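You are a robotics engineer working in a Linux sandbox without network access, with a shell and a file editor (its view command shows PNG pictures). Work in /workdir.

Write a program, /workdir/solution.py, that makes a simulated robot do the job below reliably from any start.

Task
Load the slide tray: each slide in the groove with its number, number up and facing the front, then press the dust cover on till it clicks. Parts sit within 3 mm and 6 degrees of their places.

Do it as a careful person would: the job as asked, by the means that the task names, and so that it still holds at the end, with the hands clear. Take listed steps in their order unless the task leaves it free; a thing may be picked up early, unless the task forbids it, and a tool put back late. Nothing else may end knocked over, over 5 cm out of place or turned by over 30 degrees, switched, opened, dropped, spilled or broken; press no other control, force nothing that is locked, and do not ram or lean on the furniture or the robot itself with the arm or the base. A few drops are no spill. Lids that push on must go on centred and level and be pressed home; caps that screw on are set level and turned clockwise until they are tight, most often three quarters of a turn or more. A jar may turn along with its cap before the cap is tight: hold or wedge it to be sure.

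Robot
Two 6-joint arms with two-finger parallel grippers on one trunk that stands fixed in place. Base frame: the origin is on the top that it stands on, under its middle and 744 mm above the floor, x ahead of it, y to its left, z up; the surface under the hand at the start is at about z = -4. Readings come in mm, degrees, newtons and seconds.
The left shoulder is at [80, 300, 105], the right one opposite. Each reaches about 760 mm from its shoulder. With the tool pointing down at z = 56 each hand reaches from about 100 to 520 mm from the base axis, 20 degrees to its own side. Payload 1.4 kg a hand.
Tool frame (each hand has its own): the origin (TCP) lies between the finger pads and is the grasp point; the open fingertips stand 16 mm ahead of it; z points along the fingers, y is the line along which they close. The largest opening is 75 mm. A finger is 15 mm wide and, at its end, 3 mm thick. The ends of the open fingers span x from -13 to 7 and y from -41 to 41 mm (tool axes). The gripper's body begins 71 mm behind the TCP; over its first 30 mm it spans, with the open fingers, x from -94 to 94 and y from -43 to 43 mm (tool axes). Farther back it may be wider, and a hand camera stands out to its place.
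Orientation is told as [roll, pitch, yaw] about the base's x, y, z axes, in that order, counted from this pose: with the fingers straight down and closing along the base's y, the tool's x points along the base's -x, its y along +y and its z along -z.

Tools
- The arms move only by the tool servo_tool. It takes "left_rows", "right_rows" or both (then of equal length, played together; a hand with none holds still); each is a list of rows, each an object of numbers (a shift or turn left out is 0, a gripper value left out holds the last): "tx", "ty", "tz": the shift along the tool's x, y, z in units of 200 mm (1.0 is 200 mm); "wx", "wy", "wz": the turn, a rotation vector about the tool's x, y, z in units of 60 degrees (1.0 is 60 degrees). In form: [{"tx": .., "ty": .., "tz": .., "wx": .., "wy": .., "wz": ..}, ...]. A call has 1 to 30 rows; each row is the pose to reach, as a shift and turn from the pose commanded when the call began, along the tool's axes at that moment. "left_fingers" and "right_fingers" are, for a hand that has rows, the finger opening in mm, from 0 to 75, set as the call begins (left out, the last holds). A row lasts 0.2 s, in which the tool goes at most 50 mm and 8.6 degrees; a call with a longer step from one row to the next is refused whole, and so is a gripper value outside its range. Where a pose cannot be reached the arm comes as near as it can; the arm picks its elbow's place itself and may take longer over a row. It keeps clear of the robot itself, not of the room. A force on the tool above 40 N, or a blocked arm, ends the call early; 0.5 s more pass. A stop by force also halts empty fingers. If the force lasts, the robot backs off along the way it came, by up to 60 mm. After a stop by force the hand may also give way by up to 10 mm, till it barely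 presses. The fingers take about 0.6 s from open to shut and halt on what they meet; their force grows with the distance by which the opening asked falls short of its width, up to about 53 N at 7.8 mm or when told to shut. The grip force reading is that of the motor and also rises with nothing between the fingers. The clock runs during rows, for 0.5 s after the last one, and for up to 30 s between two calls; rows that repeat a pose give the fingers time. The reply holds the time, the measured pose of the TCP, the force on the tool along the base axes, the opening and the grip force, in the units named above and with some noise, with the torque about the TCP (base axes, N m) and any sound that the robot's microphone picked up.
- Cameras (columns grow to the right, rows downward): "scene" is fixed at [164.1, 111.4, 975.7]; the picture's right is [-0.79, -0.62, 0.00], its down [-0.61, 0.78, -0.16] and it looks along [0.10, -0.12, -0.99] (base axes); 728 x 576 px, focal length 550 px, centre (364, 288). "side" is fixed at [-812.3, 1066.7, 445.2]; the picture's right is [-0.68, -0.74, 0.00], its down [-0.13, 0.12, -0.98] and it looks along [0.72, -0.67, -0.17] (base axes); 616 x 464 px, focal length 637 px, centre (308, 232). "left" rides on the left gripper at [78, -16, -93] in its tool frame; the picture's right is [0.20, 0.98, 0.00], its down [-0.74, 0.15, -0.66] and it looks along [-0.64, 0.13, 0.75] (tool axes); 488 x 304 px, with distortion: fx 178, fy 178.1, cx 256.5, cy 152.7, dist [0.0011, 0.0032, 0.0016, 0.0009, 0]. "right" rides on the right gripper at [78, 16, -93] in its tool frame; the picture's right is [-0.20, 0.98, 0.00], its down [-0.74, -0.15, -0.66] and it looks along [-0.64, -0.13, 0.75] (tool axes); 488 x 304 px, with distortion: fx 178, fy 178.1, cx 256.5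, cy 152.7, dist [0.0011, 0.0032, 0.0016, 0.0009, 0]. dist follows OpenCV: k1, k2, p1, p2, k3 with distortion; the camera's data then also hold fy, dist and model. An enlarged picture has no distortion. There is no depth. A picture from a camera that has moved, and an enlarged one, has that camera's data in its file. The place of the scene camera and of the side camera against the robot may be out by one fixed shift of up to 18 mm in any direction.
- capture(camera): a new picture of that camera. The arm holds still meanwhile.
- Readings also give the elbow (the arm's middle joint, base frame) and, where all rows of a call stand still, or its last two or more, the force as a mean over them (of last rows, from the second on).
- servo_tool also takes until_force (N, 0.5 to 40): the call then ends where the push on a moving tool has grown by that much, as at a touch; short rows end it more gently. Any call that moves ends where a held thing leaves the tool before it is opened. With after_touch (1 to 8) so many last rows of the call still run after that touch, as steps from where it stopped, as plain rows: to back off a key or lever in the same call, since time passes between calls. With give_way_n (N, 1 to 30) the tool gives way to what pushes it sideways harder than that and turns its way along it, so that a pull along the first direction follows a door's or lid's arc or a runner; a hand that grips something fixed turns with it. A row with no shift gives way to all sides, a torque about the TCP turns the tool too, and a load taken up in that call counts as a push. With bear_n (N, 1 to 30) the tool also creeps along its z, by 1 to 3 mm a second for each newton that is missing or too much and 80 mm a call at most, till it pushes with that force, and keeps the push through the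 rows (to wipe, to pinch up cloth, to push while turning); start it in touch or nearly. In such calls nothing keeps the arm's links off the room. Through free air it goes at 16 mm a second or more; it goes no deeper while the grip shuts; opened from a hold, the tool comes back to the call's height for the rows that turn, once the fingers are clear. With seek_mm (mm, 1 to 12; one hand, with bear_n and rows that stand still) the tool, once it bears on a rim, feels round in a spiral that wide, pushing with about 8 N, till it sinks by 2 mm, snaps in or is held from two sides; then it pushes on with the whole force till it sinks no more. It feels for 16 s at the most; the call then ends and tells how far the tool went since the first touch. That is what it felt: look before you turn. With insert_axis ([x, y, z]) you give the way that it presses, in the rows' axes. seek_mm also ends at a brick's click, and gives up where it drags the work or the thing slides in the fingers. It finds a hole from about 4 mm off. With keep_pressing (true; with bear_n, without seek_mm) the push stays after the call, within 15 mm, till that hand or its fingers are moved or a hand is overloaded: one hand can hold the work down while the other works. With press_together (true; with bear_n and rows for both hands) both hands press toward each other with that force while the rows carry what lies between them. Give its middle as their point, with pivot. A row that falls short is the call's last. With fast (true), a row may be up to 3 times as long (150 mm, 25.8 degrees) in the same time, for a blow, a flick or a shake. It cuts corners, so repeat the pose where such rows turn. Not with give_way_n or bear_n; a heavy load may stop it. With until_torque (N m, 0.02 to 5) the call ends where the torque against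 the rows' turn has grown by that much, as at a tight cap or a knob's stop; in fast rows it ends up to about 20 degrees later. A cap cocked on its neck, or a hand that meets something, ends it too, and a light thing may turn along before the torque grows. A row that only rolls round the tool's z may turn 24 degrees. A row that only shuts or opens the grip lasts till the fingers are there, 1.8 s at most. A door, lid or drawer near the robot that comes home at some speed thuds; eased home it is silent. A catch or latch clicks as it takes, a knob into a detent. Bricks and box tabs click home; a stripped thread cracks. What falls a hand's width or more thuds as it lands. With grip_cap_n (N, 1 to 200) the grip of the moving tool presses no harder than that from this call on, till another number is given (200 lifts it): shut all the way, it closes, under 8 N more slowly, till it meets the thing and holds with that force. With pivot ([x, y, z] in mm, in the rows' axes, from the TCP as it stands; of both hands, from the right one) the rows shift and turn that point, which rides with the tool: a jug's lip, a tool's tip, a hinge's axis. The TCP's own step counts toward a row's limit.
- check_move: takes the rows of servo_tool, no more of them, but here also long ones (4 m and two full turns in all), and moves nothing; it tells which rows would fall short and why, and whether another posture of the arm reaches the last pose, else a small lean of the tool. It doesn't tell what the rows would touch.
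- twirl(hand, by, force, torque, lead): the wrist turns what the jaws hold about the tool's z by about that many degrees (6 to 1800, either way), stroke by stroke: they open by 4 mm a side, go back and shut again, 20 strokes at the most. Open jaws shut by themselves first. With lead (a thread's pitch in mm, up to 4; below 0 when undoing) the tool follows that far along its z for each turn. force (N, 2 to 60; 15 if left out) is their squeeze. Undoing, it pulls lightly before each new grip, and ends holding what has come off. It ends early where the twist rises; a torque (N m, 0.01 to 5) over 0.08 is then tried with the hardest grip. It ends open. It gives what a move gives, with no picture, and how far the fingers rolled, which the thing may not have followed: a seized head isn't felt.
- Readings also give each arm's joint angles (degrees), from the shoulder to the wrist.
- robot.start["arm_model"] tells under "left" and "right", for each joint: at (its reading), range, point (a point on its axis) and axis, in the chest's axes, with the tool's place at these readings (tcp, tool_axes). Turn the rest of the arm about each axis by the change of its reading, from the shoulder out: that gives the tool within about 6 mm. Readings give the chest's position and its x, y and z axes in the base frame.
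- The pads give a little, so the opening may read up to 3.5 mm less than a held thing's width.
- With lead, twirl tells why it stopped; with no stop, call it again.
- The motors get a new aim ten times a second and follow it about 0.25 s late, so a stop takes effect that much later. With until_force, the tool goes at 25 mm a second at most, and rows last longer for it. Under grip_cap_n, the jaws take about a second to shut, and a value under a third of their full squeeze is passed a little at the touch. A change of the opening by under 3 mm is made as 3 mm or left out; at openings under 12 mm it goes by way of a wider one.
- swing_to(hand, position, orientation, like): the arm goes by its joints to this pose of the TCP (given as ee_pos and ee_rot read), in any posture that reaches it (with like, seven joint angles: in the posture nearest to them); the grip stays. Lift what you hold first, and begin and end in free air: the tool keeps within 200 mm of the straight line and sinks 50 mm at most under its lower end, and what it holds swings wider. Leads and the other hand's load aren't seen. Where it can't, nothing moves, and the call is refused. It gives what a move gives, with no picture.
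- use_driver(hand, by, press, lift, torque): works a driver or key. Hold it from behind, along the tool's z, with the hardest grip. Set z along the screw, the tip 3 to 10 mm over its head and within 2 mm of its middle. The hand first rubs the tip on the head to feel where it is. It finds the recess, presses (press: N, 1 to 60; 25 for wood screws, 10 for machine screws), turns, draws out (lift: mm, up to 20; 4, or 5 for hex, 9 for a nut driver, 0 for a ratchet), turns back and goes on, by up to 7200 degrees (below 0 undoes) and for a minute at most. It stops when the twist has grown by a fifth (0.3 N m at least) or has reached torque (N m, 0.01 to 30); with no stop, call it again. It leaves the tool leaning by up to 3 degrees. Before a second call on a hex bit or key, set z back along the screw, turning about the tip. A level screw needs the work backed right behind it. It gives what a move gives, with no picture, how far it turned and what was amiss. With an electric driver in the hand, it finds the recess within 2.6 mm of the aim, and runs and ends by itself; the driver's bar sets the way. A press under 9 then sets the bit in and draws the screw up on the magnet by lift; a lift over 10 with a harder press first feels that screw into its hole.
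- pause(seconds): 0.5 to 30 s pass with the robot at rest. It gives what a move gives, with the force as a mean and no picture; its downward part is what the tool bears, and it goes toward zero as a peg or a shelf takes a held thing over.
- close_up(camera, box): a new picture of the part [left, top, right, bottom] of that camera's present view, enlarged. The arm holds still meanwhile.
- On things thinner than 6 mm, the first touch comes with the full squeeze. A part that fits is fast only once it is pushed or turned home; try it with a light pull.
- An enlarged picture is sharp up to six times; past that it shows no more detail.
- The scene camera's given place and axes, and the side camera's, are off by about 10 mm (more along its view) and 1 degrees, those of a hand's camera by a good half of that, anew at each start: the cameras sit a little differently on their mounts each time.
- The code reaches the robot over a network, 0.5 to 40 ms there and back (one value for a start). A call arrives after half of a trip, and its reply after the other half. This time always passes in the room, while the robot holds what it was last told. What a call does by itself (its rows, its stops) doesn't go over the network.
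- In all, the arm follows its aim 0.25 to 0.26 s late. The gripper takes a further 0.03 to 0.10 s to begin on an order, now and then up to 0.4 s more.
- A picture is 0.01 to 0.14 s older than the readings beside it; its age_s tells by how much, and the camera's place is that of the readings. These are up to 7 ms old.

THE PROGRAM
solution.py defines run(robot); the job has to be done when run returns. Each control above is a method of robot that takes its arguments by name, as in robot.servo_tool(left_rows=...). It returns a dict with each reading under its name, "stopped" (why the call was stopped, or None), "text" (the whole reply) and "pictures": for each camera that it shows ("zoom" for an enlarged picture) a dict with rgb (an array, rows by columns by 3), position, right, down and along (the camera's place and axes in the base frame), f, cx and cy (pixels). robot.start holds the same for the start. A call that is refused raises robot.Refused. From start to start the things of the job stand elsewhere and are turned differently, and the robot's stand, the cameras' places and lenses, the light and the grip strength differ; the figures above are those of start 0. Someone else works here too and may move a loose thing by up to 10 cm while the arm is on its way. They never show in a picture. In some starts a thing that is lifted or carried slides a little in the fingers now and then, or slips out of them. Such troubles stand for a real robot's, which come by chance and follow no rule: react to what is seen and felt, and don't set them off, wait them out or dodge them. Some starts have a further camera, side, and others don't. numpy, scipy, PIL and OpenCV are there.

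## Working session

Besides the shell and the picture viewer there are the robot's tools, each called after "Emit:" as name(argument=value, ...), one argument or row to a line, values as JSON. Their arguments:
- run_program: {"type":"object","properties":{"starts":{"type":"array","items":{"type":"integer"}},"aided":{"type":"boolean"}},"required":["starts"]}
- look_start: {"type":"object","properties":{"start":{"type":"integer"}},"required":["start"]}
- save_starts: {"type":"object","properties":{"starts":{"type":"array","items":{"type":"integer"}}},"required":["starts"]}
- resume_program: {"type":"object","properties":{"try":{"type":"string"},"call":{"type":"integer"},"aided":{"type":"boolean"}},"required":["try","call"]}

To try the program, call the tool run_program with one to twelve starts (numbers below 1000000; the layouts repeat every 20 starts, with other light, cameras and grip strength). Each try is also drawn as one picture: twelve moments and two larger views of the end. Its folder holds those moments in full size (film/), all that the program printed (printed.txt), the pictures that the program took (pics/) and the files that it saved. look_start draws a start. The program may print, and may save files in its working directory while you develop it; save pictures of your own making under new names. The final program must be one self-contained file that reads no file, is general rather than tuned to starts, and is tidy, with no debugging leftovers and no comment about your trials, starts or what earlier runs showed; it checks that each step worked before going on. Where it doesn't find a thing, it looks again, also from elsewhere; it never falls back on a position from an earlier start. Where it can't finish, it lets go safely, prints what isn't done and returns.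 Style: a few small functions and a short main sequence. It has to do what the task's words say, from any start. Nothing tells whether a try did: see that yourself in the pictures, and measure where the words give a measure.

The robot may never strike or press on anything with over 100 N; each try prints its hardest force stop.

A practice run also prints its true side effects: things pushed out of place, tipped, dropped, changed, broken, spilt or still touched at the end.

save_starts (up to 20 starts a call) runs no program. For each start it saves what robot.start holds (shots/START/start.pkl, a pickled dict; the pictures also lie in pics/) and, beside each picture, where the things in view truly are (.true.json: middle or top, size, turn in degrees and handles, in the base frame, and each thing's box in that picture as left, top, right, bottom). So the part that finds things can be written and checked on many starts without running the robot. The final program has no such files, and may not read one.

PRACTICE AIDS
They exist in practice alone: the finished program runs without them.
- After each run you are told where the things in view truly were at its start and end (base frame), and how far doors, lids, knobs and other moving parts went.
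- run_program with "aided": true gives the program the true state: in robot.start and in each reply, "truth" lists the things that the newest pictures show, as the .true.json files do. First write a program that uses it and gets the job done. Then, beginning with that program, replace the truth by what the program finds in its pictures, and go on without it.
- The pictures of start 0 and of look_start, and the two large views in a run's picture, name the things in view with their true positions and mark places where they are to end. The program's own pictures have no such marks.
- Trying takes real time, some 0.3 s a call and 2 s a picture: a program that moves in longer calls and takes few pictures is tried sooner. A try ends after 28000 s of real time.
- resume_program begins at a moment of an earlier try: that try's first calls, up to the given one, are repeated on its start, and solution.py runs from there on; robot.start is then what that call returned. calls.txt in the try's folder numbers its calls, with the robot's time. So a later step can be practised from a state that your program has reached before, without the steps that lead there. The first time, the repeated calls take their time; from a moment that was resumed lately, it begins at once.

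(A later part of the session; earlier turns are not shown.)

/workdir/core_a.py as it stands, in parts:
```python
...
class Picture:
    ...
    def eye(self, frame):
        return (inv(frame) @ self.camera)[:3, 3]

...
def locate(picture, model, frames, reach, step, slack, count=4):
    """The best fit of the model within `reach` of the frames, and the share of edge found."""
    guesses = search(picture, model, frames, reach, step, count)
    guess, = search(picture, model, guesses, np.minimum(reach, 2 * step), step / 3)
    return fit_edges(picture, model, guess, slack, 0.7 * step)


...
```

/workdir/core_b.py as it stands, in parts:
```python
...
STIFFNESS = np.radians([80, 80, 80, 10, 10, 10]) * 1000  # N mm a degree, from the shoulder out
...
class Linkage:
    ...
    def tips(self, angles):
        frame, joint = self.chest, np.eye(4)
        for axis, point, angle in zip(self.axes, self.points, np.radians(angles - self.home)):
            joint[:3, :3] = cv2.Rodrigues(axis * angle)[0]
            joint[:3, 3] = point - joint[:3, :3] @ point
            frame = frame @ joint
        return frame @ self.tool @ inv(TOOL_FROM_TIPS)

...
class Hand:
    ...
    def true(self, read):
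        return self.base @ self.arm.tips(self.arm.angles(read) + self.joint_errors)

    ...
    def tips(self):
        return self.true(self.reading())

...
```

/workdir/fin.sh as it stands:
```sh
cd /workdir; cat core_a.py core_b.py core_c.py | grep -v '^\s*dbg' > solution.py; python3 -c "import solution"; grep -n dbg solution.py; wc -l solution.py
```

```bash
cd /workdir && cat core_a.py
```

```text
import itertools
from contextlib import suppress

import cv2
import numpy as np
from numpy.linalg import inv, norm
from scipy.ndimage import maximum_filter
from scipy.optimize import least_squares
from scipy.spatial.transform import Rotation

# The kit (mm).
GROOVES = {number: 16.0 * (number - 6) for number in range(1, 12)}
DECK_Z, RAIL_Z, FLOOR_Z = 23.0, 31.0, 5.0
STRIP_Y, STRIP_SIZE = 40.0, (188.0, 14.5)
SLIDE_MIDDLE = (0.0, 0.0, 25.0)
LABEL_SCALE = 3


class Trouble(Exception):
    """A step did not work."""


# ---------------------------------------------------------------- geometry

def pose(xyz=(0, 0, 0), rpy=(0, 0, 0)):
    matrix = np.eye(4)
    matrix[:3, :3] = Rotation.from_euler("xyz", rpy, degrees=True).as_matrix()
    matrix[:3, 3] = xyz
    return matrix


def apply(frame, points):
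    return np.asarray(points, float) @ frame[:3, :3].T + frame[:3, 3]


def turn_of(frame):
    return Rotation.from_matrix(frame[:3, :3]).as_rotvec(degrees=True)


def pitch_of(frame):
    """How far a frame is tipped from upright about its own y."""
    return np.degrees(np.arctan2(-frame[2, 0], frame[2, 2]))


def offset(frame, other):
    """The shift and the turn that lead from one pose to another, in the first one's axes."""
    way = inv(frame) @ other
    return np.r_[way[:3, 3], turn_of(way)]


def turned(frame, reach, step):
    """The frame, and the frame turned about its z by up to `reach` either way."""
    return [frame @ pose(rpy=(0, 0, yaw)) for yaw in sorted(range(-reach, reach + 1, step), key=abs)]


def tumbled(roll, pitch=0):
    """A turn of a slide about its middle."""
    return pose(SLIDE_MIDDLE, (roll, pitch, 0)) @ inv(pose(SLIDE_MIDDLE))


def grid(reach, step):
    """Shifts up to `reach` along x, y and z, shaped (nx, ny, nz, 3)."""
    axes = [np.arange(-round(r / step), round(r / step) + 1) * step for r in reach]
    return np.stack(np.meshgrid(*axes, indexing="ij"), -1)


def chain(corners, shade=0, bulge=0.0):
    """Edges through corners that run anticlockwise round a patch, as the camera sees it."""
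    return np.array([[*a, *b, shade, bulge] for a, b in zip(corners, corners[1:])], float)


def box_outline(low, high, eye, shade=0, bulge=0.0):
    """The silhouette, seen from `eye`, of a box whose edges are rounded by `bulge`."""
    ends = np.array([np.add(low, bulge), np.subtract(high, bulge)])
    edges = set()
    for axis, end in itertools.product(range(3), (0, 1)):
        if (eye[axis] - ends[end, axis]) * (end - 0.5) > 0:
            ring = [(end, 0, 0), (end, 1, 0), (end, 1, 1), (end, 0, 1), (end, 0, 0)]
            ring = [tuple(ends[np.roll(c, axis), range(3)]) for c in ring[::2 * end - 1]]
            edges |= set(zip(ring, ring[1:]))
    return np.array([[*a, *b, shade, bulge] for a, b in edges if (b, a) not in edges])


def strip_edges(eye):
    x, y = np.divide(STRIP_SIZE, 2)
    ring = np.array([(-x, -y, 0), (x, -y, 0), (x, y, 0), (-x, y, 0), (-x, -y, 0)])
    return np.vstack([chain(ring + (0, side, DECK_Z), 1) for side in (STRIP_Y, -STRIP_Y)])


def slide_edges(eye, above=0.0):
    """A slide's outline and its window: ringed by a black line in front, plain at the back."""
    edges, side = [box_outline((-1.5, -25, above), (1.5, 25, 50), eye, bulge=0.5)], np.sign(eye[0])
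    for out, shade in ((-0.15, 1), (0.6, -1)) if side < 0 else [(0, 0)]:
        x, y, low, high = 1.5 * side, (18 + out) * side, max(above, 11 - out), 34 + out
        edges.append(chain([(x, y, low), (x, y, high), (x, -y, high), (x, -y, low), (x, y, low)], shade))
    edges = np.vstack(edges)
    edges = edges[norm(edges[:, :3] - edges[:, 3:6], axis=1) > 5]
    return edges[edges[:, [2, 5]].max(1) > above + 1] if above else edges


def standing_edges(eye):
    return slide_edges(eye, above=16.0)


def handle_edges(eye):
    return box_outline((-6, -25, 40), (6, 25, 56), eye, -1, 3.1)


def cover_edges(eye):
    return np.vstack([box_outline((-32.5, -96.5, -2.1), (32.5, 96.5, 41), eye, 0, 3.5), handle_edges(eye)])


FINGER = np.array([[(-5.2, 2.5, 2), (-6.3, 4.5, 16)], [(24, 0, 22), (10, 0, 4)], [(-5, 0.8, 0), (-5, 2, 0)]])


def finger_edges(gap):
    left = FINGER + (0, gap / 2, 0)
    right = left * (1, -1, 1)
    return np.vstack([chain(line, -1) for line in [*left[:, ::-1], *right]])


# ---------------------------------------------------------------- vision

def camera_pose(shot):
    matrix = pose(shot["position"])
    axes = np.column_stack([shot["right"], shot["down"], shot["along"]])
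    matrix[:3, :3] = Rotation.from_matrix(axes).as_matrix()
    return matrix


def sample(image, pixels, how=cv2.INTER_CUBIC):
    """The image's values at pixels given as complex numbers, column + i row."""
    return cv2.remap(image, np.float32(pixels.real), np.float32(pixels.imag), how)


class Picture:
    """A picture and the pose of its camera in the tray's frame."""

    def __init__(self, shot, camera):
        self.shot, self.camera = shot, camera
        self.grey = np.float32(shot["rgb"]).mean(2)
        smooth = cv2.GaussianBlur(np.float32(shot["rgb"]), (0, 0), 0.7)
        self.slopes = [cv2.Sobel(smooth, -1, *order, scale=1 / 8) for order in ((1, 0), (0, 1))]

    def pixels(self, frame, points):
        x, y, z = np.moveaxis(apply(inv(self.camera) @ frame, points), -1, 0)
        centre = complex(self.shot["cx"] - 0.5, self.shot["cy"] - 0.5)
        return centre + self.shot["f"] * (x + 1j * y) / np.maximum(z, 1)

    def eye(self, frame):
        return (inv(frame) @ self.camera)[:3, 3]

    def scale(self, frame, points=(0, 0, 0)):
        """Pixels per mm."""
        return self.shot["f"] / np.maximum(apply(inv(self.camera) @ frame, points)[..., 2], 1)

    def shows(self, pixels):
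        rows, columns = self.grey.shape
        return (abs(pixels.real - columns / 2) < columns / 2 - 2) & (abs(pixels.imag - rows / 2) < rows / 2 - 2)

    def trace(self, frame, edges, count, shifts=0.0):
        """Points along the edges, their pixels, and the inward normals there."""
        along = (np.arange(count)[:, None] + 1) / (count + 1)
        span = edges[:, None, 3:6] - edges[:, None, :3]
        points = (edges[:, None, :3] + along * span).reshape(-1, 3) + shifts
        pixels = self.pixels(frame, points)
        ahead = self.pixels(frame, points + 0.01 * np.repeat(span[:, 0], count, 0)) - pixels
        normals = -1j * ahead / (abs(ahead) + 1e-12)
        return points, pixels - normals * np.repeat(edges[:, 7], count) * self.scale(frame, points), normals


def solve_pose(picture, frame, guess, slack, points, pixels, normals, noise):
    """The pose near `guess` that brings the points onto the pixels, along the normals."""
    def misses(change):
        moved = frame @ pose(change[:3], change[3:])
        miss = ((picture.pixels(moved, points) - pixels) / normals).real / noise
        return np.r_[np.sign(miss) * np.sqrt(np.log1p(miss ** 2)), offset(guess, moved) / slack]

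    change = least_squares(misses, np.zeros(6), method="lm", xtol=1e-4, ftol=1e-4).x
    return frame @ pose(change[:3], change[3:]), abs(misses(change)[:-6]) < 1.3


def edge_field(picture, blur):
    """At each pixel: which way an edge lies there, and toward which side it gets lighter."""
    across, down = (cv2.GaussianBlur(slope, (0, 0), blur) * np.hypot(blur, 1) for slope in picture.slopes)
    slope = across + 1j * down
    power = (abs(slope) ** 2).sum(2) + 100
    lie, lighter = (slope ** 2).sum(2) / power, slope.sum(2) / np.sqrt(3 * power)
    return np.float32(np.dstack([lie.real, lie.imag, lighter.real, lighter.imag]))


def edge_scores(picture, field, model, frame, shifts):
    """How well the model's edges lie along the picture's, for each shift of it."""
    edges, scores = model(picture.eye(frame)), []
    shade = np.repeat(edges[:, 6], 5)
    for layer in shifts.reshape(len(shifts), -1, 1, 3):
        _, pixels, normals = picture.trace(frame, edges, 5, layer)
        lie, lighter = np.moveaxis(sample(field, pixels, cv2.INTER_LINEAR).view(np.complex64), -1, 0)
        scores.append((lie / normals ** 2 + shade * lighter / normals).real.mean(1))
    return np.reshape(scores, shifts.shape[:3])


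def search(picture, model, frames, reach, step, count=1):
    """The likeliest poses of the model within `reach` of any of the frames."""
    shifts, found = grid(reach, step), []
    field = edge_field(picture, 0.4 * step * picture.scale(frames[0]))
    for frame in frames:
        scores = edge_scores(picture, field, model, frame, shifts @ frames[0][:3, :3].T @ frame[:3, :3])
        peaks = scores == maximum_filter(scores, 5)
        found += [(score, shift, frame) for score, shift in zip(scores[peaks], shifts[peaks])]
    found.sort(key=lambda entry: -entry[0])
    return [pose(frames[0][:3, :3] @ shift) @ frame for _, shift, frame in found[:count]]


def fit_edges(picture, model, guess, slack, reach=1.5):
    """Snap the model onto the picture's edges. Gives its pose and the share of edge found."""
    frame, count = guess, 12
    for reach in np.geomspace(reach, 0.7, 3):
        edges = model(picture.eye(frame))
        shade = np.repeat(edges[:, 6], count)
        points, pixels, normals = picture.trace(frame, edges, count)
        scale = picture.scale(frame, points)
        steps = np.linspace(-1, 1, 61)
        offsets = np.outer(np.maximum(reach * scale, 1.5), steps)
        probes = pixels[:, None] + normals[:, None] * offsets
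        slope = sum(sample(s, probes) * n[:, None, None] for s, n in zip(picture.slopes, (normals.real, normals.imag)))
        strength = norm(slope, axis=2) * (shade[:, None] * slope.sum(2) >= 0)
        best = (strength * (1 - 0.5 * steps ** 2)).argmax(1)
        each = np.arange(len(best))
        seen = (strength[each, best] > 5) & (abs(steps[best]) < 1) & picture.shows(pixels)
        targets = picture.pixels(frame, points) + normals * offsets[each, best]
        noise = reach * max(0.7, picture.scale(frame) / 4)
        frame, fits = solve_pose(picture, frame, guess, slack, points[seen], targets[seen], normals[seen], noise)
    return frame, fits.sum() / len(points)


def locate(picture, model, frames, reach, step, slack, count=4):
    """The best fit of the model within `reach` of the frames, and the share of edge found."""
    guesses = search(picture, model, frames, reach, step, count)
    guess, = search(picture, model, guesses, np.minimum(reach, 2 * step), step / 3)
    return fit_edges(picture, model, guess, slack, 0.7 * step)


def deck_patch(picture, frame, x, y, half):
    """The tray's deck round (x, y), as seen from straight above."""
    points = grid((half, half, 0), 1 / LABEL_SCALE)[:, :, 0] + (x, y, DECK_Z)
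    return sample(picture.grey, picture.pixels(frame, points))


def sight_tray(picture, labels):
    """The camera's pose by the numbers on the tray, and the places of those that agree on it."""
    guess = frame = np.eye(4)
    for reach in (20, 6, 2):
        points, found = [], []
        for (x, y), label in labels.items():
            match = cv2.matchTemplate(deck_patch(picture, frame, x, y, 8 + reach), label, cv2.TM_CCOEFF_NORMED)
            _, best, _, at = cv2.minMaxLoc(cv2.resize(match, None, fx=5, fy=5, interpolation=cv2.INTER_CUBIC))
            dy, dx = (np.array(at) - 2) / (5 * LABEL_SCALE) - reach
            pixel = picture.pixels(frame, (x + dx, y + dy, DECK_Z))
            if best > 0.65 and picture.shows(pixel):
                points += [(x, y, DECK_Z)] * 2
                found += [pixel] * 2
        if len(points) < 8:
            return picture.camera, []
        normals, slack = np.resize([1, 1j], len(points)), (15, 15, 15, 3, 3, 3)
        frame, fits = solve_pose(picture, frame, guess, slack, points, np.array(found), normals, 0.2 * reach)
    return inv(frame) @ picture.camera, np.array(points[::2])[fits.reshape(-1, 2).all(1)]


def glyph(patch):
    """The ink on a plain patch, centred and brought to one size; zeros where it is blank."""
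    low, middle, high = np.percentile(patch, (4, 50, 96))
    ink = cv2.morphologyEx(patch if high - middle > middle - low else -patch, cv2.MORPH_TOPHAT, np.ones((23, 23)))
    strength = np.percentile(ink, 98)
    dbg_ink(strength)
    ink = np.clip(2.3 * ink / (strength + 1) - 0.9, 0, 1) + 1e-6
    cells = np.indices(ink.shape).reshape(2, -1)
    middle = np.average(cells, 1, ink.ravel())
    spread = np.sqrt(np.average((cells.T - middle) ** 2, 0, ink.ravel()))
    rows, columns = middle[:, None] + np.outer(spread, np.linspace(-2.3, 2.3, 24))
    shape = cv2.GaussianBlur(sample(ink, columns + 1j * rows[:, None]), (0, 0), 1.2)
    return (strength > 30) * (shape - shape.mean()).ravel() / norm(shape - shape.mean())


def read_number(picture, slide, labels):
    """Which of the tray's numbers the slide shows: 0 if that side is blank, None if it can't be read."""
    points = grid((0, 12, 6), 1 / LABEL_SCALE)[0] + (1.5 * np.sign(picture.eye(slide)[0]), 0, 41.5)
    seen = glyph(sample(picture.grey, picture.pixels(slide, points).T))
    likeness = {n: seen @ glyph(labels[x, STRIP_Y][3:-3, 5:-5]) for n, x in GROOVES.items()}
    number = max(likeness, key=likeness.get)
    dbg('read', number, *sorted(likeness.values())[-2:])
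    if not seen.any():
        return 0
    return number if likeness[number] > 0.86 else None


def close_up(robot, name, wide, frame, low, high):
    """An enlarged shot of the box from `low` to `high` in `frame`."""
    pixels = wide.pixels(frame, list(itertools.product(*zip(low, high))))
    corners, size = np.array([pixels.real, pixels.imag]), np.array(wide.grey.shape[::-1])
    first = np.clip(corners.min(1), 0, size - 60)
    last = np.clip(corners.max(1), first + 60, size)
    return robot.close_up(camera=name, box=[int(v) for v in (*first, *last)])["pictures"]["zoom"]


def read_tray(robot, name, least_share):
    """The tray's pose in the base frame and its printed numbers, as one camera shows them."""
    shot = robot.capture(camera=name)["pictures"][name]
    wide = Picture(shot, camera_pose(shot))
    tilt = 0.5 if name == "scene" else 3
    slack = (10, 10, 30, tilt, tilt, 5)
    tray, _ = locate(wide, strip_edges, turned(pose((350, 0, 0)), 30, 3), (160, 240, 0), 4, slack)
    near = Picture(close_up(robot, name, wide, tray, (-110, -55, DECK_Z), (110, 55, DECK_Z)), wide.camera)
    tray, = search(near, strip_edges, [tray], (6, 10, 40), 2)
    for reach in (12, 3):
        tray, share = fit_edges(near, strip_edges, tray, slack, reach)
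    dbg('tray', name, tray, share)
    if share < least_share:
        raise Trouble(f"the tray doesn't show in the {name} camera")
    labels = {}
    for xs in np.array_split(list(GROOVES.values()), 3):
        shot = close_up(robot, name, wide, tray, (xs[0] - 12, -54, DECK_Z), (xs[-1] + 12, 54, DECK_Z))
        near = Picture(shot, wide.camera)
        labels.update({(x, y): deck_patch(near, tray, x, y, 8) for x in xs for y in (STRIP_Y, -STRIP_Y)})
    return pose((*tray[:2, 3], 0), (0, 0, turn_of(tray)[2])), labels
```

```bash
cd /workdir && cat core_b.py
```

```text
# ---------------------------------------------------------------- arms

LEAN, CLEAR_Z = -30, 125
TIPS_FROM_TCP = pose((-2, 0, -15))
STIFFNESS = np.radians([80, 80, 80, 10, 10, 10]) * 1000  # N mm a degree, from the shoulder out
TOOL_FROM_TIPS = inv(TIPS_FROM_TCP) @ pose(rpy=(0, 180, 0))


def leaning(x, y, z, lean=LEAN):
    return pose((x, y, z), (0, lean, 0))


class Linkage:
    """An arm's joints, from the base to the fingertips."""

    def __init__(self, model, chest):
        real = np.any(model["axis"], 1)
        self.axes, self.points, self.home = (np.array(model[key])[real] for key in ("axis", "point", "at"))
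        self.chest, self.tool = pose(chest), pose(model["tcp"])
        self.tool[:3, :3] = Rotation.from_matrix(np.transpose(model["tool_axes"])).as_matrix()

    def tips(self, angles):
        frame, joint = self.chest, np.eye(4)
        for axis, point, angle in zip(self.axes, self.points, np.radians(angles - self.home)):
            joint[:3, :3] = cv2.Rodrigues(axis * angle)[0]
            joint[:3, 3] = point - joint[:3, :3] @ point
            frame = frame @ joint
        return frame @ self.tool @ inv(TOOL_FROM_TIPS)

    def angles(self, tips):
        def misses(angles):
            return offset(tips, self.tips(angles)) * (1, 1, 1, 3, 3, 3)

        return least_squares(misses, (30, 10, 120, 10, 90, 1), method="lm").x


class Hand:
    """One arm, steered by the pose of its fingertips in the tray's frame."""

    def __init__(self, robot, side):
        self.robot, self.side = robot, side
        self.sign = 1 if side == "left" else -1
        self.arm = Linkage(robot.start["arm_model"][side], robot.start["chest position"])
        self.reply = robot.start
        self.aim = self.reading()
        self.lens = robot.capture(camera=side)["pictures"][side]
        self.told_mount = self.mount = inv(self.aim) @ camera_pose(self.lens)
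        self.base, self.joint_errors, self.labels = np.eye(4), np.zeros(6), {}
        self.taken_at, self.heard = None, ""

    def reading(self):
        return pose(self.reply[self.side + "_ee_pos"], self.reply[self.side + "_ee_rot"]) @ TIPS_FROM_TCP

    def true(self, read):
        return self.base @ self.arm.tips(self.arm.angles(read) + self.joint_errors)

    def angles(self, tips):
        return self.arm.angles(inv(self.base) @ tips) - self.joint_errors

    def tips(self):
        return self.true(self.reading())

    def gap(self):
        return self.reply[self.side + "_finger_gap"]

    def holds(self):
        return abs(self.gap() - 49) < 4 and self.reply[self.side + "_finger_force"] > 2

    def rows(self, poses):
        steps = [offset(self.aim @ TOOL_FROM_TIPS, p @ TOOL_FROM_TIPS) / (200, 200, 200, 60, 60, 60) for p in poses]
        return {self.side + "_rows": [dict(zip(("tx", "ty", "tz", "wx", "wy", "wz"), s.tolist())) for s in steps]}

    def reaches(self, *path):
        return "short" not in self.robot.check_move(**self.rows([self.arm.tips(self.angles(p)) for p in path]))["text"]

    def play(self, poses, fingers=None, **options):
        if fingers is not None:
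            options[self.side + "_fingers"] = fingers
        try:
            self.reply = self.robot.servo_tool(**self.rows(poses), **options)
        except self.robot.Refused as refusal:
            raise Trouble(f"a move was refused: {refusal}") from refusal
        self.heard += self.reply.get("heard", "")
        self.aim = self.reading() if self.reply["stopped"] or "out of reach" in self.reply["text"] else poses[-1]
        return not self.reply["stopped"]

    def try_move(self, tips, step=35.0, settle=0.0, **options):
        """Go straight to a pose. To settle is to end in fading circles, which work the joints' friction off."""
        goal = self.arm.tips(self.angles(tips))
        way = offset(self.aim, goal)
        count = int(max(norm(way[:3]) / step, norm(way[3:]) / 7)) + 1
        parts = np.outer(np.linspace(0, 1, count + 1)[1:], way)
        turns = Rotation.from_rotvec(parts[:, 3:], degrees=True).as_euler("xyz", degrees=True)
        poses = [self.aim @ pose(part[:3], turn) for part, turn in zip(parts, turns)]
        if settle:
            poses += [pose((c.real, c.imag, 0)) @ goal for c in np.linspace(settle, 0, 12) * 1j ** np.arange(12)]
        poses.append(goal)
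        arrived = all(self.play(poses[i:i + 30], **options) for i in range(0, len(poses), 30))
        if settle and self.reply[self.side + "_wrist_force"][2] < 3:
            self.aim = self.reading()
        return arrived

    def move(self, tips, **options):
        if not self.try_move(tips, **options):
            raise Trouble(self.reply["stopped"])

    def pressing(self, tips, force):
        """The aim at which the soft joints, held back at `tips`, push straight down with `force`."""
        angles = self.angles(tips)
        levers = np.degrees([(self.arm.tips(angles + turn) - self.arm.tips(angles - turn))[2, 3] for turn in np.eye(6) / 2])
        return self.true(self.arm.tips(angles - force * levers / STIFFNESS))

    def shift(self, xyz, **options):
        self.move(pose(xyz) @ self.true(self.aim), **options)

    def rise(self, step=20):
        self.shift((0, 0, max(0, CLEAR_Z - self.tips()[2, 3])), step=step)

    def take(self, force):
        self.taken_at = self.tips()
        self.play([self.aim] * 5, 0, grip_cap_n=force)
        if not self.holds():
            self.release()
            raise Trouble("the fingers missed")

    def release(self):
        self.play([self.aim] * 5, 68)
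        self.taken_at = None

    def let_go(self):
        """Set whatever the fingers hold back where it came from, and lift them clear."""
        if self.taken_at is not None:
            with suppress(Trouble):
                if self.holds():
                    self.rise()
                    self.move(pose((0, 0, CLEAR_Z - self.taken_at[2, 3])) @ self.taken_at)
                    self.move(self.taken_at, step=5, settle=3)
            self.release()
        self.rise()

    def aside(self):
        return self.base @ leaning(280, 330 * self.sign, 150)

    def rest(self):
        self.let_go()
        self.move(self.aside())

    def look(self, frame, low, high):
        wide = Picture(self.lens, self.tips() @ self.mount)
        shot = close_up(self.robot, self.side, wide, frame, low, high)
        return Picture(shot, self.true(camera_pose(shot) @ inv(self.told_mount)) @ self.mount)

    def take_bearings(self, picture):
        """Correct the picture's camera, and the arm's readings, by the tray's numbers. Gives those seen."""
        camera, seen = sight_tray(picture, self.labels)
        dbg('bearings', offset(picture.camera @ inv(self.mount), camera @ inv(self.mount)), len(seen))
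        if len(seen) < 5:
            raise Trouble("the tray's numbers don't show")
        self.base, picture.camera = camera @ inv(picture.camera) @ self.base, camera
        return seen

    def learn_errors(self, level, sightings):
        """Fit the errors of the joints' readings to sightings of the tray: (angles, camera, points seen)."""
        def misses(change):
            found = [change / (.7, .7, .7, 2, 2, 2, 50, 50, 50, .3, .3, 3)]
            for angles, camera, points in sightings:
                expected = pose(change[6:9], change[9:]) @ level @ self.arm.tips(angles + change[:6]) @ self.mount
                miss = apply(inv(expected), points) - apply(inv(camera), points)
                found.append((miss - 0.75 * miss.mean(0)).ravel() / (0.3 * np.sqrt(len(points))))
            return np.concatenate(found)

        change = least_squares(misses, np.zeros(12), method="lm").x
        dbg('errors', change, norm(misses(change)))
        self.joint_errors, self.base = change[:6], pose(change[6:9], change[9:]) @ level
```

```bash
cd /workdir && cat core_c.py
```

```text
# ---------------------------------------------------------------- getting ready

def find_tray(robot, hands):
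    """Look for the tray from above, again with the arms aside, then from each hand."""
    with suppress(Trouble):
        return read_tray(robot, "scene", 0.8)
    for hand in hands:
        hand.rest()
    with suppress(Trouble):
        return read_tray(robot, "scene", 0.7)
    for x, hand in itertools.product((280, 230, 330), hands):
        hand.move(leaning(x, 0, 170, -10))
        try:
            with suppress(Trouble):
                return read_tray(robot, hand.side, 0.9)
        finally:
            hand.rest()
    raise Trouble("the tray was not found")


def find_fingers(hand):
    """Find where the fingers lie from the hand's camera."""
    for x, y in ((-90, 40), (-90, 100), (-40, 140), (-120, 160)):
        hand.move(leaning(x, y * hand.sign, 135), fingers=75)
        picture = hand.look(hand.tips(), (-18, -62, -15), (18, 62, 25))
        tips, slack = picture.camera @ inv(hand.mount), (10, 10, 10, .3, .1, .3)
        found, share = locate(picture, lambda eye: finger_edges(hand.gap()), [tips], (20, 20, 20), 2, slack)
        dbg('fingers', inv(tips) @ found, share)
        if share > 0.8:
            hand.mount = inv(found) @ picture.camera
            return
    raise Trouble(f"the {hand.side} fingers don't show")


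def find_strips(hand):
    """Take rough bearings by the outlines of the tray's two strips of numbers."""
    for x, z in ((-80, 135), (-50, 170), (-110, 120)):
        hand.move(leaning(x, 0, z, -25))
        picture = hand.look(np.eye(4), (-170, -130, DECK_Z), (170, 130, DECK_Z))
        tray, share = locate(picture, strip_edges, turned(np.eye(4), 9, 3), (72, 72, 32), 4, (15, 15, 15, 1, 1, 3))
        dbg('strips', tray, share)
        if share > 0.6:
            hand.base = inv(tray) @ hand.base
            return
    raise Trouble(f"the tray doesn't show in the {hand.side} camera")


def calibrate(hand, tray, labels):
    """Learn how far the arm's readings are off, by looking at the tray from several sides."""
    hand.base, hand.labels, sightings = inv(tray), labels, []
    find_fingers(hand)
    find_strips(hand)
    for back, z, lean, yaw in ((100, 135, -28, 0), (-40, 100, -30, 0), (90, 85, -45, 0),
                               (60, 135, -30, 30), (30, 135, -30, 90), (180, 110, -30, 60)):
        hand.move(pose(rpy=(0, 0, -yaw * hand.sign)) @ leaning(-back, 0, z, lean), settle=4)
        picture = hand.look(np.eye(4), (-110, -65, DECK_Z), (110, 65, DECK_Z))
        with suppress(Trouble):
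            seen = hand.take_bearings(picture)
            sightings.append((hand.angles(picture.camera @ inv(hand.mount)), picture.camera, seen))
    if len(sightings) < 3 or all(len(seen) <= len(GROOVES) for *_, seen in sightings):
        raise Trouble(f"the tray's numbers don't show in the {hand.side} camera")
    hand.learn_errors(inv(tray), sightings)


# ---------------------------------------------------------------- slides

# How a fallen slide may rest: its pitch, the rise of its middle, and the step between its turns in its plane.
RESTS = [(0, 7, 18), (50, -6, 90), (-50, -6, 90), (72, -15, 90), (-72, -15, 90), (90, -21, 12), (-90, -21, 12)]
RESTS_ON_TRAY = [(pitch, 12, 15) for pitch in (-85, -65, -45, -22, 22, 45, 65, 85)]


def survey(hand, x):
    """The standing slides on this hand's side, by number."""
    middle, slack, found = pose((20, 220 * hand.sign, 0)), (5, 5, 5, 1, 1, 2), {}
    hand.move(middle @ leaning(x, 0, 170, -25), fingers=75)
    picture = hand.look(middle, (-90, -130, 10), (110, 130, 50))
    for guess in search(picture, standing_edges, [middle], (130, 150, 0), 2, 20):
        if any(norm(guess[:2, 3] - other[:2, 3]) < 45 for other in found.values()):
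            continue
        guess, share = fit_edges(picture, standing_edges, guess, slack, 2)
        if share < 0.6:
            continue
        near = hand.look(guess, (-10, -35, 10), (10, 35, 55))
        slide, share = locate(near, standing_edges, [guess], (10, 6, 6), 2, slack)
        number = read_number(near, slide, hand.labels)
        dbg('cand', slide, share)
        if number and share > 0.6:
            found[number] = slide
    return found


def is_slide(picture, slide, number, labels):
    """Whether the slide shows this number, or else lies on its face, as only a fallen one does."""
    read = read_number(picture, slide, labels)
    if picture.eye(slide)[0] > 0:
        return read == 0 and slide[2, 0] > 0.5
    return read == number


def fit_fallen(picture, guesses):
    """The good fits of a slide in any attitude, best first. One seen edge-on doesn't count."""
    fits = []
    for slide in guesses:
        for reach in (4, 2):
            slide, share = fit_edges(picture, slide_edges, slide, (6, 6, 6, 10, 10, 10), reach)
        if share > 0.7 and abs(picture.eye(slide)[0]) > 0.3 * norm(picture.eye(slide)):
            fits.append((share, slide))
    dbg('fits', *sorted((share for share, _ in fits), reverse=True)[:8])
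    return [slide for _, slide in sorted(fits, key=lambda fit: -fit[0])]


def overhead(x, y):
    return leaning(min(x, 90), y, 100, -5)


def look_round(hand, number, x, y):
    """The slide's pose if it stands, leans or lies near (x, y), else None."""
    hand.move(overhead(x - 25, y), fingers=75, settle=4)
    picture = hand.look(pose((x, y, 0)), (-80, -80, 0), (80, 80, 30))
    rests = RESTS + RESTS_ON_TRAY if abs(y) < 60 else RESTS
    frames = [pose((x, y, z)) @ tumbled(roll, pitch) for pitch, z, step in rests for roll in range(0, 360, step)]
    frames = frames[:1] + [f for f in frames if abs(picture.eye(f)[0]) > 0.3 * norm(picture.eye(f))]
    examined = []
    for guess in fit_fallen(picture, search(picture, slide_edges, frames, (84, 84, 8), 4, 100)):
        pixel = picture.pixels(guess, SLIDE_MIDDLE)
        if any(abs(pixel - other) < 20 * picture.scale(guess) for other in examined):
            continue
        examined.append(pixel)
        near = hand.look(guess, (-10, -35, -10), (10, 35, 60))
        for slide in fit_fallen(near, [guess @ tumbled(roll, pitch) for roll in (0, 180) for pitch in (0, 180)]):
            if is_slide(near, slide, number, hand.labels):
                dbg('SPOTTED', number, apply(slide, SLIDE_MIDDLE), slide[:3, 0], slide[:3, 2])
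                return slide
    return None


def find_slide(hands, number, last):
    """Look for a slide round its last known place, then all over the board."""
    near = last[:2, 3] + [(0, 0), (50, 0), (-30, 0)]
    board = np.array(list(itertools.product((-30, 90), (-280, -150, 0, 150, 280))))
    for x, y in [*near, *sorted(board, key=lambda place: norm(place - near[0]))]:
        hand = hands[int(y < 0)]
        slide = look_round(hand, number, min(x, 110), y)
        hand.rest()
        if slide is not None:
            return slide
    raise Trouble(f"slide {number} was not found")


def choose_grip(hand, slide, crosswise):
    """The fingertips' pose on the edges of the slide that face left and right, or crosswise on the other two."""
    spins = sorted((tumbled(roll) for roll in range(0, 360, 90)), key=lambda spin: -(slide @ spin)[1, 1])[:3]
    for spin in spins[crosswise:] + spins[:crosswise]:
        if abs((slide @ spin)[2, 1]) > 0.8:
            continue
        pitch = pitch_of(slide @ spin)
        depth, height, first = (-1.5, 32, LEAN) if abs(pitch) < 30 else (3.5 * np.sign(pitch), 18, -16)
        for lean in range(first, 15, 6):
            grip = spin @ leaning(depth, 0, height, lean - pitch)
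            if hand.reaches(*(pose((-9, 0, z)) @ slide @ grip for z in (70, -2))):
                return grip
    raise Trouble("the slide is out of reach")


def stands(slide):
    return slide[2, 2] > 0.9


def sight_slide(hand, slide, doubt):
    """A picture of a slide that is within `doubt` of a pose, and its true pose."""
    picture = hand.look(slide, (-doubt, -30 - doubt, 10 - doubt), (doubt, 30 + doubt, 50 + doubt))
    model, turn = (standing_edges, 1) if stands(slide) else (slide_edges, 3)
    slide, share = locate(picture, model, [slide], [doubt] * 3, 2, (5, 5, 5, turn, turn, turn))
    dbg('sight', slide, share)
    if share < 0.55:
        raise Trouble("the slide is not where it was")
    return picture, slide


def take_slide(hand, slide, grip):
    """Close in on the slide under the camera's eye and take it. Gives its pose from the fingertips."""
    for _ in range(4):
        hand.move(slide @ grip, step=8, settle=3)
        with suppress(Trouble):
            _, slide = sight_slide(hand, slide, 6)
        miss = offset(slide @ grip, hand.tips())
        dbg('miss', miss)
        if (abs(miss[:3]) < (1.8, 2.5, 2)).all():
            break
    if norm(miss[:3]) > 9:
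        raise Trouble("the fingers can't get at the slide")
    held = pose((0, miss[1], 0)) @ inv(hand.tips()) @ slide
    hand.take(25)
    return held


def pick_slide(hand, number, slide, crosswise):
    """Take the slide by two edges and lift it. Gives its pose from the fingertips."""
    x, y, _ = apply(slide, SLIDE_MIDDLE)
    hand.move(leaning(x, y, CLEAR_Z, -20), fingers=68)
    grip = choose_grip(hand, slide, crosswise)
    hand.move(slide @ grip @ pose((12, 0, 31)) if stands(slide) else overhead(x + 25, y), settle=4)
    picture, slide = sight_slide(hand, slide, 12)
    dbg('pick', number, slide, turn_of(grip))
    if not is_slide(picture, slide, number, hand.labels):
        raise Trouble("another slide is there")
    if not stands(slide):
        hand.move(slide @ grip @ pose((9, 0, 55)))
    held = take_slide(hand, slide, grip)
    hand.shift((0, 0, 20), step=6)
    hand.rise()
    return held


def lay_down(hand, held):
    """Lay a slide that is held awkwardly flat on the bare board, turned so that it can be taken by its sides."""
    side = (leaning(0, 0, 0, -10) @ held)[:2, 1]
    tips = pose((-108, 115 * hand.sign, 0), (0, -10, np.clip(np.degrees(np.arctan2(*side)), -70, 70)))
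    lowest = apply(tips @ held, list(itertools.product([0], (-25, 25), (0, 50))))[:, 2].min()
    hand.move(pose((0, 0, 80)) @ tips)
    hand.move(pose((0, 0, 2 - lowest)) @ tips, step=8)
    hand.release()


def hand_over(giver, taker, held):
    """Pass a slide that was picked up lying to the other hand, which takes it from its top."""
    grip, pitch = leaning(-1, 0, 36, -26), pitch_of(held)
    sideways = pose((340, 0, 200), (90 * giver.sign * np.sign(pitch), 15, 0))
    meeting = sideways @ leaning(0, 0, 0, pitch / 2 - 77) @ inv(pose(SLIDE_MIDDLE))
    dbg('RIGHTING', pitch, giver.side[0])
    try:
        giver.move(giver.aside())
        giver.move(giver.base @ meeting @ inv(held), settle=4)
        slide = taker.base @ meeting
        for back, doubt in ((80, 40), (25, 8)):
            taker.move(slide @ grip @ pose((0, 0, back)), settle=4, fingers=68)
            _, slide = sight_slide(taker, slide, doubt)
            dbg('MEET', offset(taker.base @ meeting, slide))
        held = take_slide(taker, slide, grip)
        taker.taken_at = leaning(-108, 115 * taker.sign, 36, -10)
        giver.release()
        dbg('RIGHTED', inv(held), 1)
        return held
    finally:
        for hand in sorted((giver, taker), key=Hand.holds):
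            hand.move(hand.tips() @ pose((0, 0, 60)), step=15)
            hand.move(hand.aside())


def sight_held(hand, held):
    """The held slide's pose in the tray's frame and from the fingertips."""
    if not hand.holds():
        raise Trouble("the slide is not in the fingers")
    x, _, z = (hand.tips() @ held)[:3, 3]
    picture = hand.look(np.eye(4), (min(x - 30, 25), -55, 15), (x, 55, z + 54))
    with suppress(Trouble):
        hand.take_bearings(picture)
    tips = picture.camera @ inv(hand.mount)
    slide, share = locate(picture, slide_edges, [tips @ held], (10, 2, 18), 2, (3, 1, 3, 1, 3, 1))
    dbg('held', slide, share, 'grip', inv(slide) @ tips)
    return slide, inv(tips) @ slide


def seat_slide(hand, number, held):
    """Line the slide up over its groove, ease it in and let it go."""
    def at(z):
        return pose((GROOVES[number], 0, z))

    hand.move(at(85) @ inv(held))
    hand.move(pose((-3, 0, 0)) @ at(60) @ inv(held), settle=3)
    slide, held = sight_held(hand, held)
    for _ in range(4):
        for _ in range(4):
            hand.move(at(RAIL_Z + 7) @ inv(held), step=10, settle=4)
            slide, held = sight_held(hand, held)
            if (abs(offset(at(RAIL_Z + 7), slide)) < (1.2, 0.8, 3, 1.5, 2, 1.5)).all():
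                break
        hand.move(at(RAIL_Z - 9) @ inv(held), step=4, settle=3)
        slide, held = sight_held(hand, held)
        dbg('ENTERED', slide[2, 3] < RAIL_Z - 4)
        if slide[2, 3] < RAIL_Z - 4:
            hand.move(at(FLOOR_Z) @ inv(held), step=4)
            hand.release()
            hand.shift((-3, 0, 30))
            return
    raise Trouble("the slide doesn't go into its groove")


def in_groove(hand, number):
    """Whether the slide of this number stands in its groove."""
    home = pose((GROOVES[number], 0, FLOOR_Z))
    hand.move(home @ leaning(-20, 0, 90), fingers=75)
    picture = hand.look(home, (-50, -55, 15), (20, 55, 58))
    with suppress(Trouble):
        hand.take_bearings(picture)
    slide, share = locate(picture, standing_edges, [home], (4, 4, 4), 2, (3, 3, 3, 1, 2, 1))
    seated = share > 0.6 and (abs(offset(home, slide)) < (6, 4, 4, 4, 12, 6)).all()
    dbg('groove', number, offset(home, slide), share)
    return seated and read_number(picture, slide, hand.labels) == number


def load_slide(hands, number, slide):
    """Bring a slide into its groove; if it is lost on the way, find it and take it up again."""
    crosswise = False
    for _ in range(8):
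        hand, other = hands if slide[1, 3] > 0 else hands[::-1]
        with suppress(Trouble):
            held = pick_slide(hand, number, slide, crosswise)
            by_sides = held[1, 1] > 0.7
            if by_sides and not -55 < pitch_of(held) < 95:
                held, hand = hand_over(hand, other, held), other
            if by_sides and -8 < pitch_of(held) < 42:
                seat_slide(hand, number, held)
            else:
                lay_down(hand, held)
        hand.let_go()
        last, loaded = hand.tips(), in_groove(hand, number)
        hand.rest()
        dbg_truth(number)
        if loaded:
            return
        before, slide = slide, find_slide(hands, number, last)
        crosswise = not crosswise and bool(norm(offset(before, slide)) < 15)
    raise Trouble(f"slide {number} could not be put into its groove")


# ---------------------------------------------------------------- cover

COVER_GRIP = leaning(0, 0, 46)
COVER_VIEWS = [(100, 220, 0), (0, 0, 90), (0, 140, 80), (30, 200, 40), (120, 280, 0), (-20, 240, 0)]


def find_cover(hands):
    """The hand on the cover's side, and the cover's pose, be it on the board or on the tray."""
    for (x, y, yaw), hand in itertools.product(COVER_VIEWS, hands):
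        middle = pose((x, y * hand.sign, 18), (0, 0, -yaw * hand.sign))
        hand.move(middle @ leaning(-80, 0, 152, -25), fingers=75)
        picture = hand.look(middle, (-120, -170, -18), (70, 170, 40))
        cover, _ = locate(picture, cover_edges, turned(middle, 45, 5), (130, 130, 18), 6, (5, 5, 8, 8, 8, 5))
        cover, share = fit_edges(picture, cover_edges, cover, (5, 5, 5, 5, 5, 5), 3)
        dbg('cover', cover, share)
        beside = cover[1, 3] * hand.sign
        if share > 0.85 and (beside > 70 or (beside > -20 and cover[2, 3] > DECK_Z - 8)):
            return hand, cover
        hand.rest()
    raise Trouble("the cover was not found")


def pick_cover(hand, cover):
    """Take the cover by the ends of its handle and lift it. Gives its pose from the fingertips."""
    tilt = 4
    if cover[2, 3] < 6 and cover[2, 2] > 0.999:
        cover, tilt = pose(cover[:3, 3], (0, 0, turn_of(cover)[2])), 0.5
    for lift in (35, 0, 0, 0):
        hand.move(pose((0, 0, lift)) @ cover @ COVER_GRIP, step=20, settle=4)
        picture = hand.look(cover, (-40, -105, -5), (40, 105, 60))
        cover, share = locate(picture, cover_edges, [cover], (10, 10, 10), 2, (5, 5, 5, tilt, tilt, 2))
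        miss = offset(cover, hand.tips() @ inv(COVER_GRIP))
        dbg('cover', cover, share, miss)
        if share < 0.6:
            raise Trouble("the cover is not where it was")
        if (abs(miss) < (1.5, 2, 1.5, 1, 2, 1)).all():
            break
    held = inv(hand.tips()) @ cover @ pose((0, miss[1], 0))
    hand.take(200)
    hand.shift((0, 0, 95), step=15)
    picture = hand.look(hand.tips() @ held, (-40, -105, -5), (40, 105, 60))
    cover, share = locate(picture, cover_edges, [hand.tips() @ held], (4, 4, 10), 2, (1, 2, 2, .3, .3, .5))
    dbg('lifted', share, offset(hand.tips() @ held, cover), inv(cover) @ hand.tips())
    if share < 0.5:
        raise Trouble("the cover hangs askew")
    return inv(hand.tips()) @ cover


def sight_cover(hand, held):
    """The held cover's pose in the tray's frame and from the fingertips."""
    if not hand.holds():
        raise Trouble("the cover is not in the fingers")
    picture = hand.look(hand.tips() @ held, (-60, -105, -15), (40, 105, 60))
    with suppress(Trouble):
        hand.take_bearings(picture)
    tips = picture.camera @ inv(hand.mount)
    cover, share = locate(picture, cover_edges, [tips @ held], (4, 1, 10), 2, (1, 1, 2, .1, .2, .1))
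    dbg('held', cover, share, 'grip', inv(cover) @ tips)
    return cover, inv(tips) @ cover


def lower_cover(hand, taken):
    """Set the cover down over the rails. Gives the fingertips' pose with the cover home."""
    def at(z):
        return pose((0, 0, z), (0, 0, -90 * hand.sign))

    hand.move(pose((0, 150 * hand.sign, 0)) @ at(90) @ inv(taken))
    hand.move(pose((0, 40 * hand.sign, 0)) @ at(85) @ inv(taken), settle=4)
    _, held = sight_cover(hand, taken)
    hand.move(at(82) @ inv(held), step=15)
    hand.move(at(64) @ inv(held), step=8, settle=3)
    cover, held = sight_cover(hand, taken)
    for _ in range(4):
        for _ in range(4):
            hand.move(at(RAIL_Z + 6) @ inv(held), step=8, settle=3)
            cover, held = sight_cover(hand, taken)
            if (abs(offset(at(RAIL_Z + 6), cover)) < (1, 0.8, 3, 1, 3, 0.5)).all():
                break
        hand.move(hand.pressing(at(RAIL_Z - 1) @ inv(held), 2), step=3, settle=6)
        cover, held = sight_cover(hand, taken)
        dbg('IN?', cover[2, 3] < RAIL_Z - 3)
        if cover[2, 3] < RAIL_Z - 3:
            return at(DECK_Z) @ inv(held)
    raise Trouble("the cover doesn't go over the rails")


def press_cover(hand, home):
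    """Press harder and harder till the cover clicks, then let it go."""
    for force in range(4, 40, 4):
        if "snap" in hand.heard or not hand.try_move(hand.pressing(home, force), step=5):
            break
    hand.try_move(home, step=15)
    hand.release()
    if "snap" not in hand.heard:
        raise Trouble("the cover did not click")


def close_tray(hands):
    for _ in range(4):
        hand, cover = find_cover(hands)
        hand.heard = ""
        try:
            home = lower_cover(hand, pick_cover(hand, cover))
        except Trouble:
            hand.rest()
            dbg_truth(0)
        else:
            return press_cover(hand, home)
    raise Trouble("the cover could not be set on the tray")


def run(robot):
    hands = [Hand(robot, side) for side in ("left", "right")]
    waiting, slides = sorted(GROOVES), {}
    try:
        tray, labels = find_tray(robot, hands)
        for hand in hands:
            calibrate(hand, tray, labels)
            slides.update({**survey(hand, -30), **survey(hand, -110)})
            hand.rest()
        dbg('FOUND', len(slides))
        while waiting:
            number = waiting[-1]
            load_slide(hands, number, slides[number] if number in slides else find_slide(hands, number, np.eye(4)))
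            waiting.pop()
        close_tray(hands)
    except Trouble as trouble:
        print(f"Not done: {trouble}. Slides not loaded: {waiting or 'none'}. The cover is not clicked on.")
    for hand in hands:
        with suppress(Trouble):
            hand.rest()
```

```bash
cd /workdir && cp core_a.py core_a.bak && cp core_c.py core_c.bak && cp core_b.py core_b.bak && python3 - <<'E'
import re
a=open('core_a.py').read()
doc='''"""Load each numbered slide into its groove of the tray, then click the dust cover on.

Poses are 4x4 matrices in mm, angles are in degrees. The tray's frame has its origin under the
tray's middle, x along the row of grooves and z up. The hand cameras keep the soft arms true to it.
"""

'''
if not a.startswith('"""'):
    open('core_a.py','w').write(doc+a)
c=open('core_c.py').read()
c=c.replace("""    slide, share = locate(picture, slide_edges, [tips @ held], (10, 2, 18), 2, (3, 1, 3, 1, 3, 1))
    dbg('held', slide, share, 'grip', inv(slide) @ tips)""","""    slide, _ = locate(picture, slide_edges, [tips @ held], (10, 2, 18), 2, (3, 1, 3, 1, 3, 1))
    dbg('held', slide, _, 'grip', inv(slide) @ tips)""")
c=c.replace("""    cover, share = locate(picture, cover_edges, [tips @ held], (4, 1, 10), 2, (1, 1, 2, .1, .2, .1))
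    dbg('held', cover, share, 'grip', inv(cover) @ tips)""","""    cover, _ = locate(picture, cover_edges, [tips @ held], (4, 1, 10), 2, (1, 1, 2, .1, .2, .1))
    dbg('held', cover, _, 'grip', inv(cover) @ tips)""")
open('core_c.py','w').write(c)
b=open('core_b.py').read()
b=b.replace("""        levers = np.degrees([(self.arm.tips(angles + turn) - self.arm.tips(angles - turn))[2, 3] for turn in np.eye(6) / 2])
        return self.true(self.arm.tips(angles - force * levers / STIFFNESS))""","""        rises = [(self.arm.tips(angles + turn) - self.arm.tips(angles - turn))[2, 3] for turn in np.eye(6) / 2]
        return self.true(self.arm.tips(angles - force * np.degrees(rises) / STIFFNESS))""")
open('core_b.py','w').write(b)
E
sh fin.sh; awk '{ if (length($0)>120) print FILENAME": "FNR": "length($0) }' solution.py; tail -c 50 solution.py | xxd | tail -2; python3 -m pyflakes solution.py 2>&1 | head; python3 -m pycodestyle --max-line-length=120 solution.py 2>&1 | head; grep -n '#' solution.py; grep -n 'open(\|truth\|print' solution.py
```

```text
939 solution.py
python3.13: No module named pyflakes
python3.13: No module named pycodestyle
17:# The kit (mm).
29:# ---------------------------------------------------------------- geometry
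128:# ---------------------------------------------------------------- vision
331:# ---------------------------------------------------------------- arms
335:STIFFNESS = np.radians([80, 80, 80, 10, 10, 10]) * 1000  # N mm a degree, from the shoulder out
505:# ---------------------------------------------------------------- getting ready
567:# ---------------------------------------------------------------- slides
569:# How a fallen slide may rest: its pitch, the rise of its middle, and the step between its turns in its plane.
816:# ---------------------------------------------------------------- cover
311:    """The tray's pose in the base frame and its printed numbers, as one camera shows them."""
936:        print(f"Not done: {trouble}. Slides not loaded: {waiting or 'none'}. The cover is not clicked on.")bash: xxd: command not found
```

```bash
cd /workdir && python3 - <<'E'
import ast
src=open('solution.py').read()
t=ast.parse(src)
names=[n.id for n in ast.walk(t) if isinstance(n,ast.Name) and isinstance(n.ctx,ast.Load)]+[n.attr for n in ast.walk(t) if isinstance(n,ast.Attribute)]
for n in ast.walk(t):
    if isinstance(n,(ast.FunctionDef,ast.ClassDef)) and n.name not in names: print('unused def',n.name)
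    if isinstance(n,ast.FunctionDef):
        st={x.id for x in ast.walk(n) if isinstance(x,ast.Name) and isinstance(x.ctx,ast.Store)}|{a.arg for a in n.args.args}
        ld={x.id for x in ast.walk(n) if isinstance(x,ast.Name) and isinstance(x.ctx,ast.Load)}
        if st-ld-{'_','self'}: print(n.name,st-ld-{'_','self'})
for n in t.body:
    if isinstance(n,ast.Assign):
        for x in ast.walk(n):
            if isinstance(x,ast.Name) and isinstance(x.ctx,ast.Store) and x.id not in names: print('unused const',x.id)
    if isinstance(n,(ast.Import,ast.ImportFrom)):
        for a in n.names:
            if (a.asname or a.name) not in names: print('unused import',a.name)
print(max((n.end_lineno-n.lineno+1,n.name) for n in ast.walk(t) if isinstance(n,ast.FunctionDef)))
E
grep -n -B3 '^# -----' solution.py | head -50
```

```text
strip_edges {'eye'}
unused def run
unused def __init__
unused def __init__
unused def __init__
(22, 'seat_slide')
26-    """A step did not work."""
27-
28-
29:# ---------------------------------------------------------------- geometry
--
125-    return np.vstack([chain(line, -1) for line in [*left[:, ::-1], *right]])
126-
127-
128:# ---------------------------------------------------------------- vision
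--
328-    return pose((*tray[:2, 3], 0), (0, 0, turn_of(tray)[2])), labels
329-
330-
331:# ---------------------------------------------------------------- arms
--
502-        self.joint_errors, self.base = change[:6], pose(change[6:9], change[9:]) @ level
503-
504-
505:# ---------------------------------------------------------------- getting ready
--
564-    hand.learn_errors(inv(tray), sightings)
565-
566-
567:# ---------------------------------------------------------------- slides
--
813-    raise Trouble(f"slide {number} could not be put into its groove")
814-
815-
816:# ---------------------------------------------------------------- cover
```

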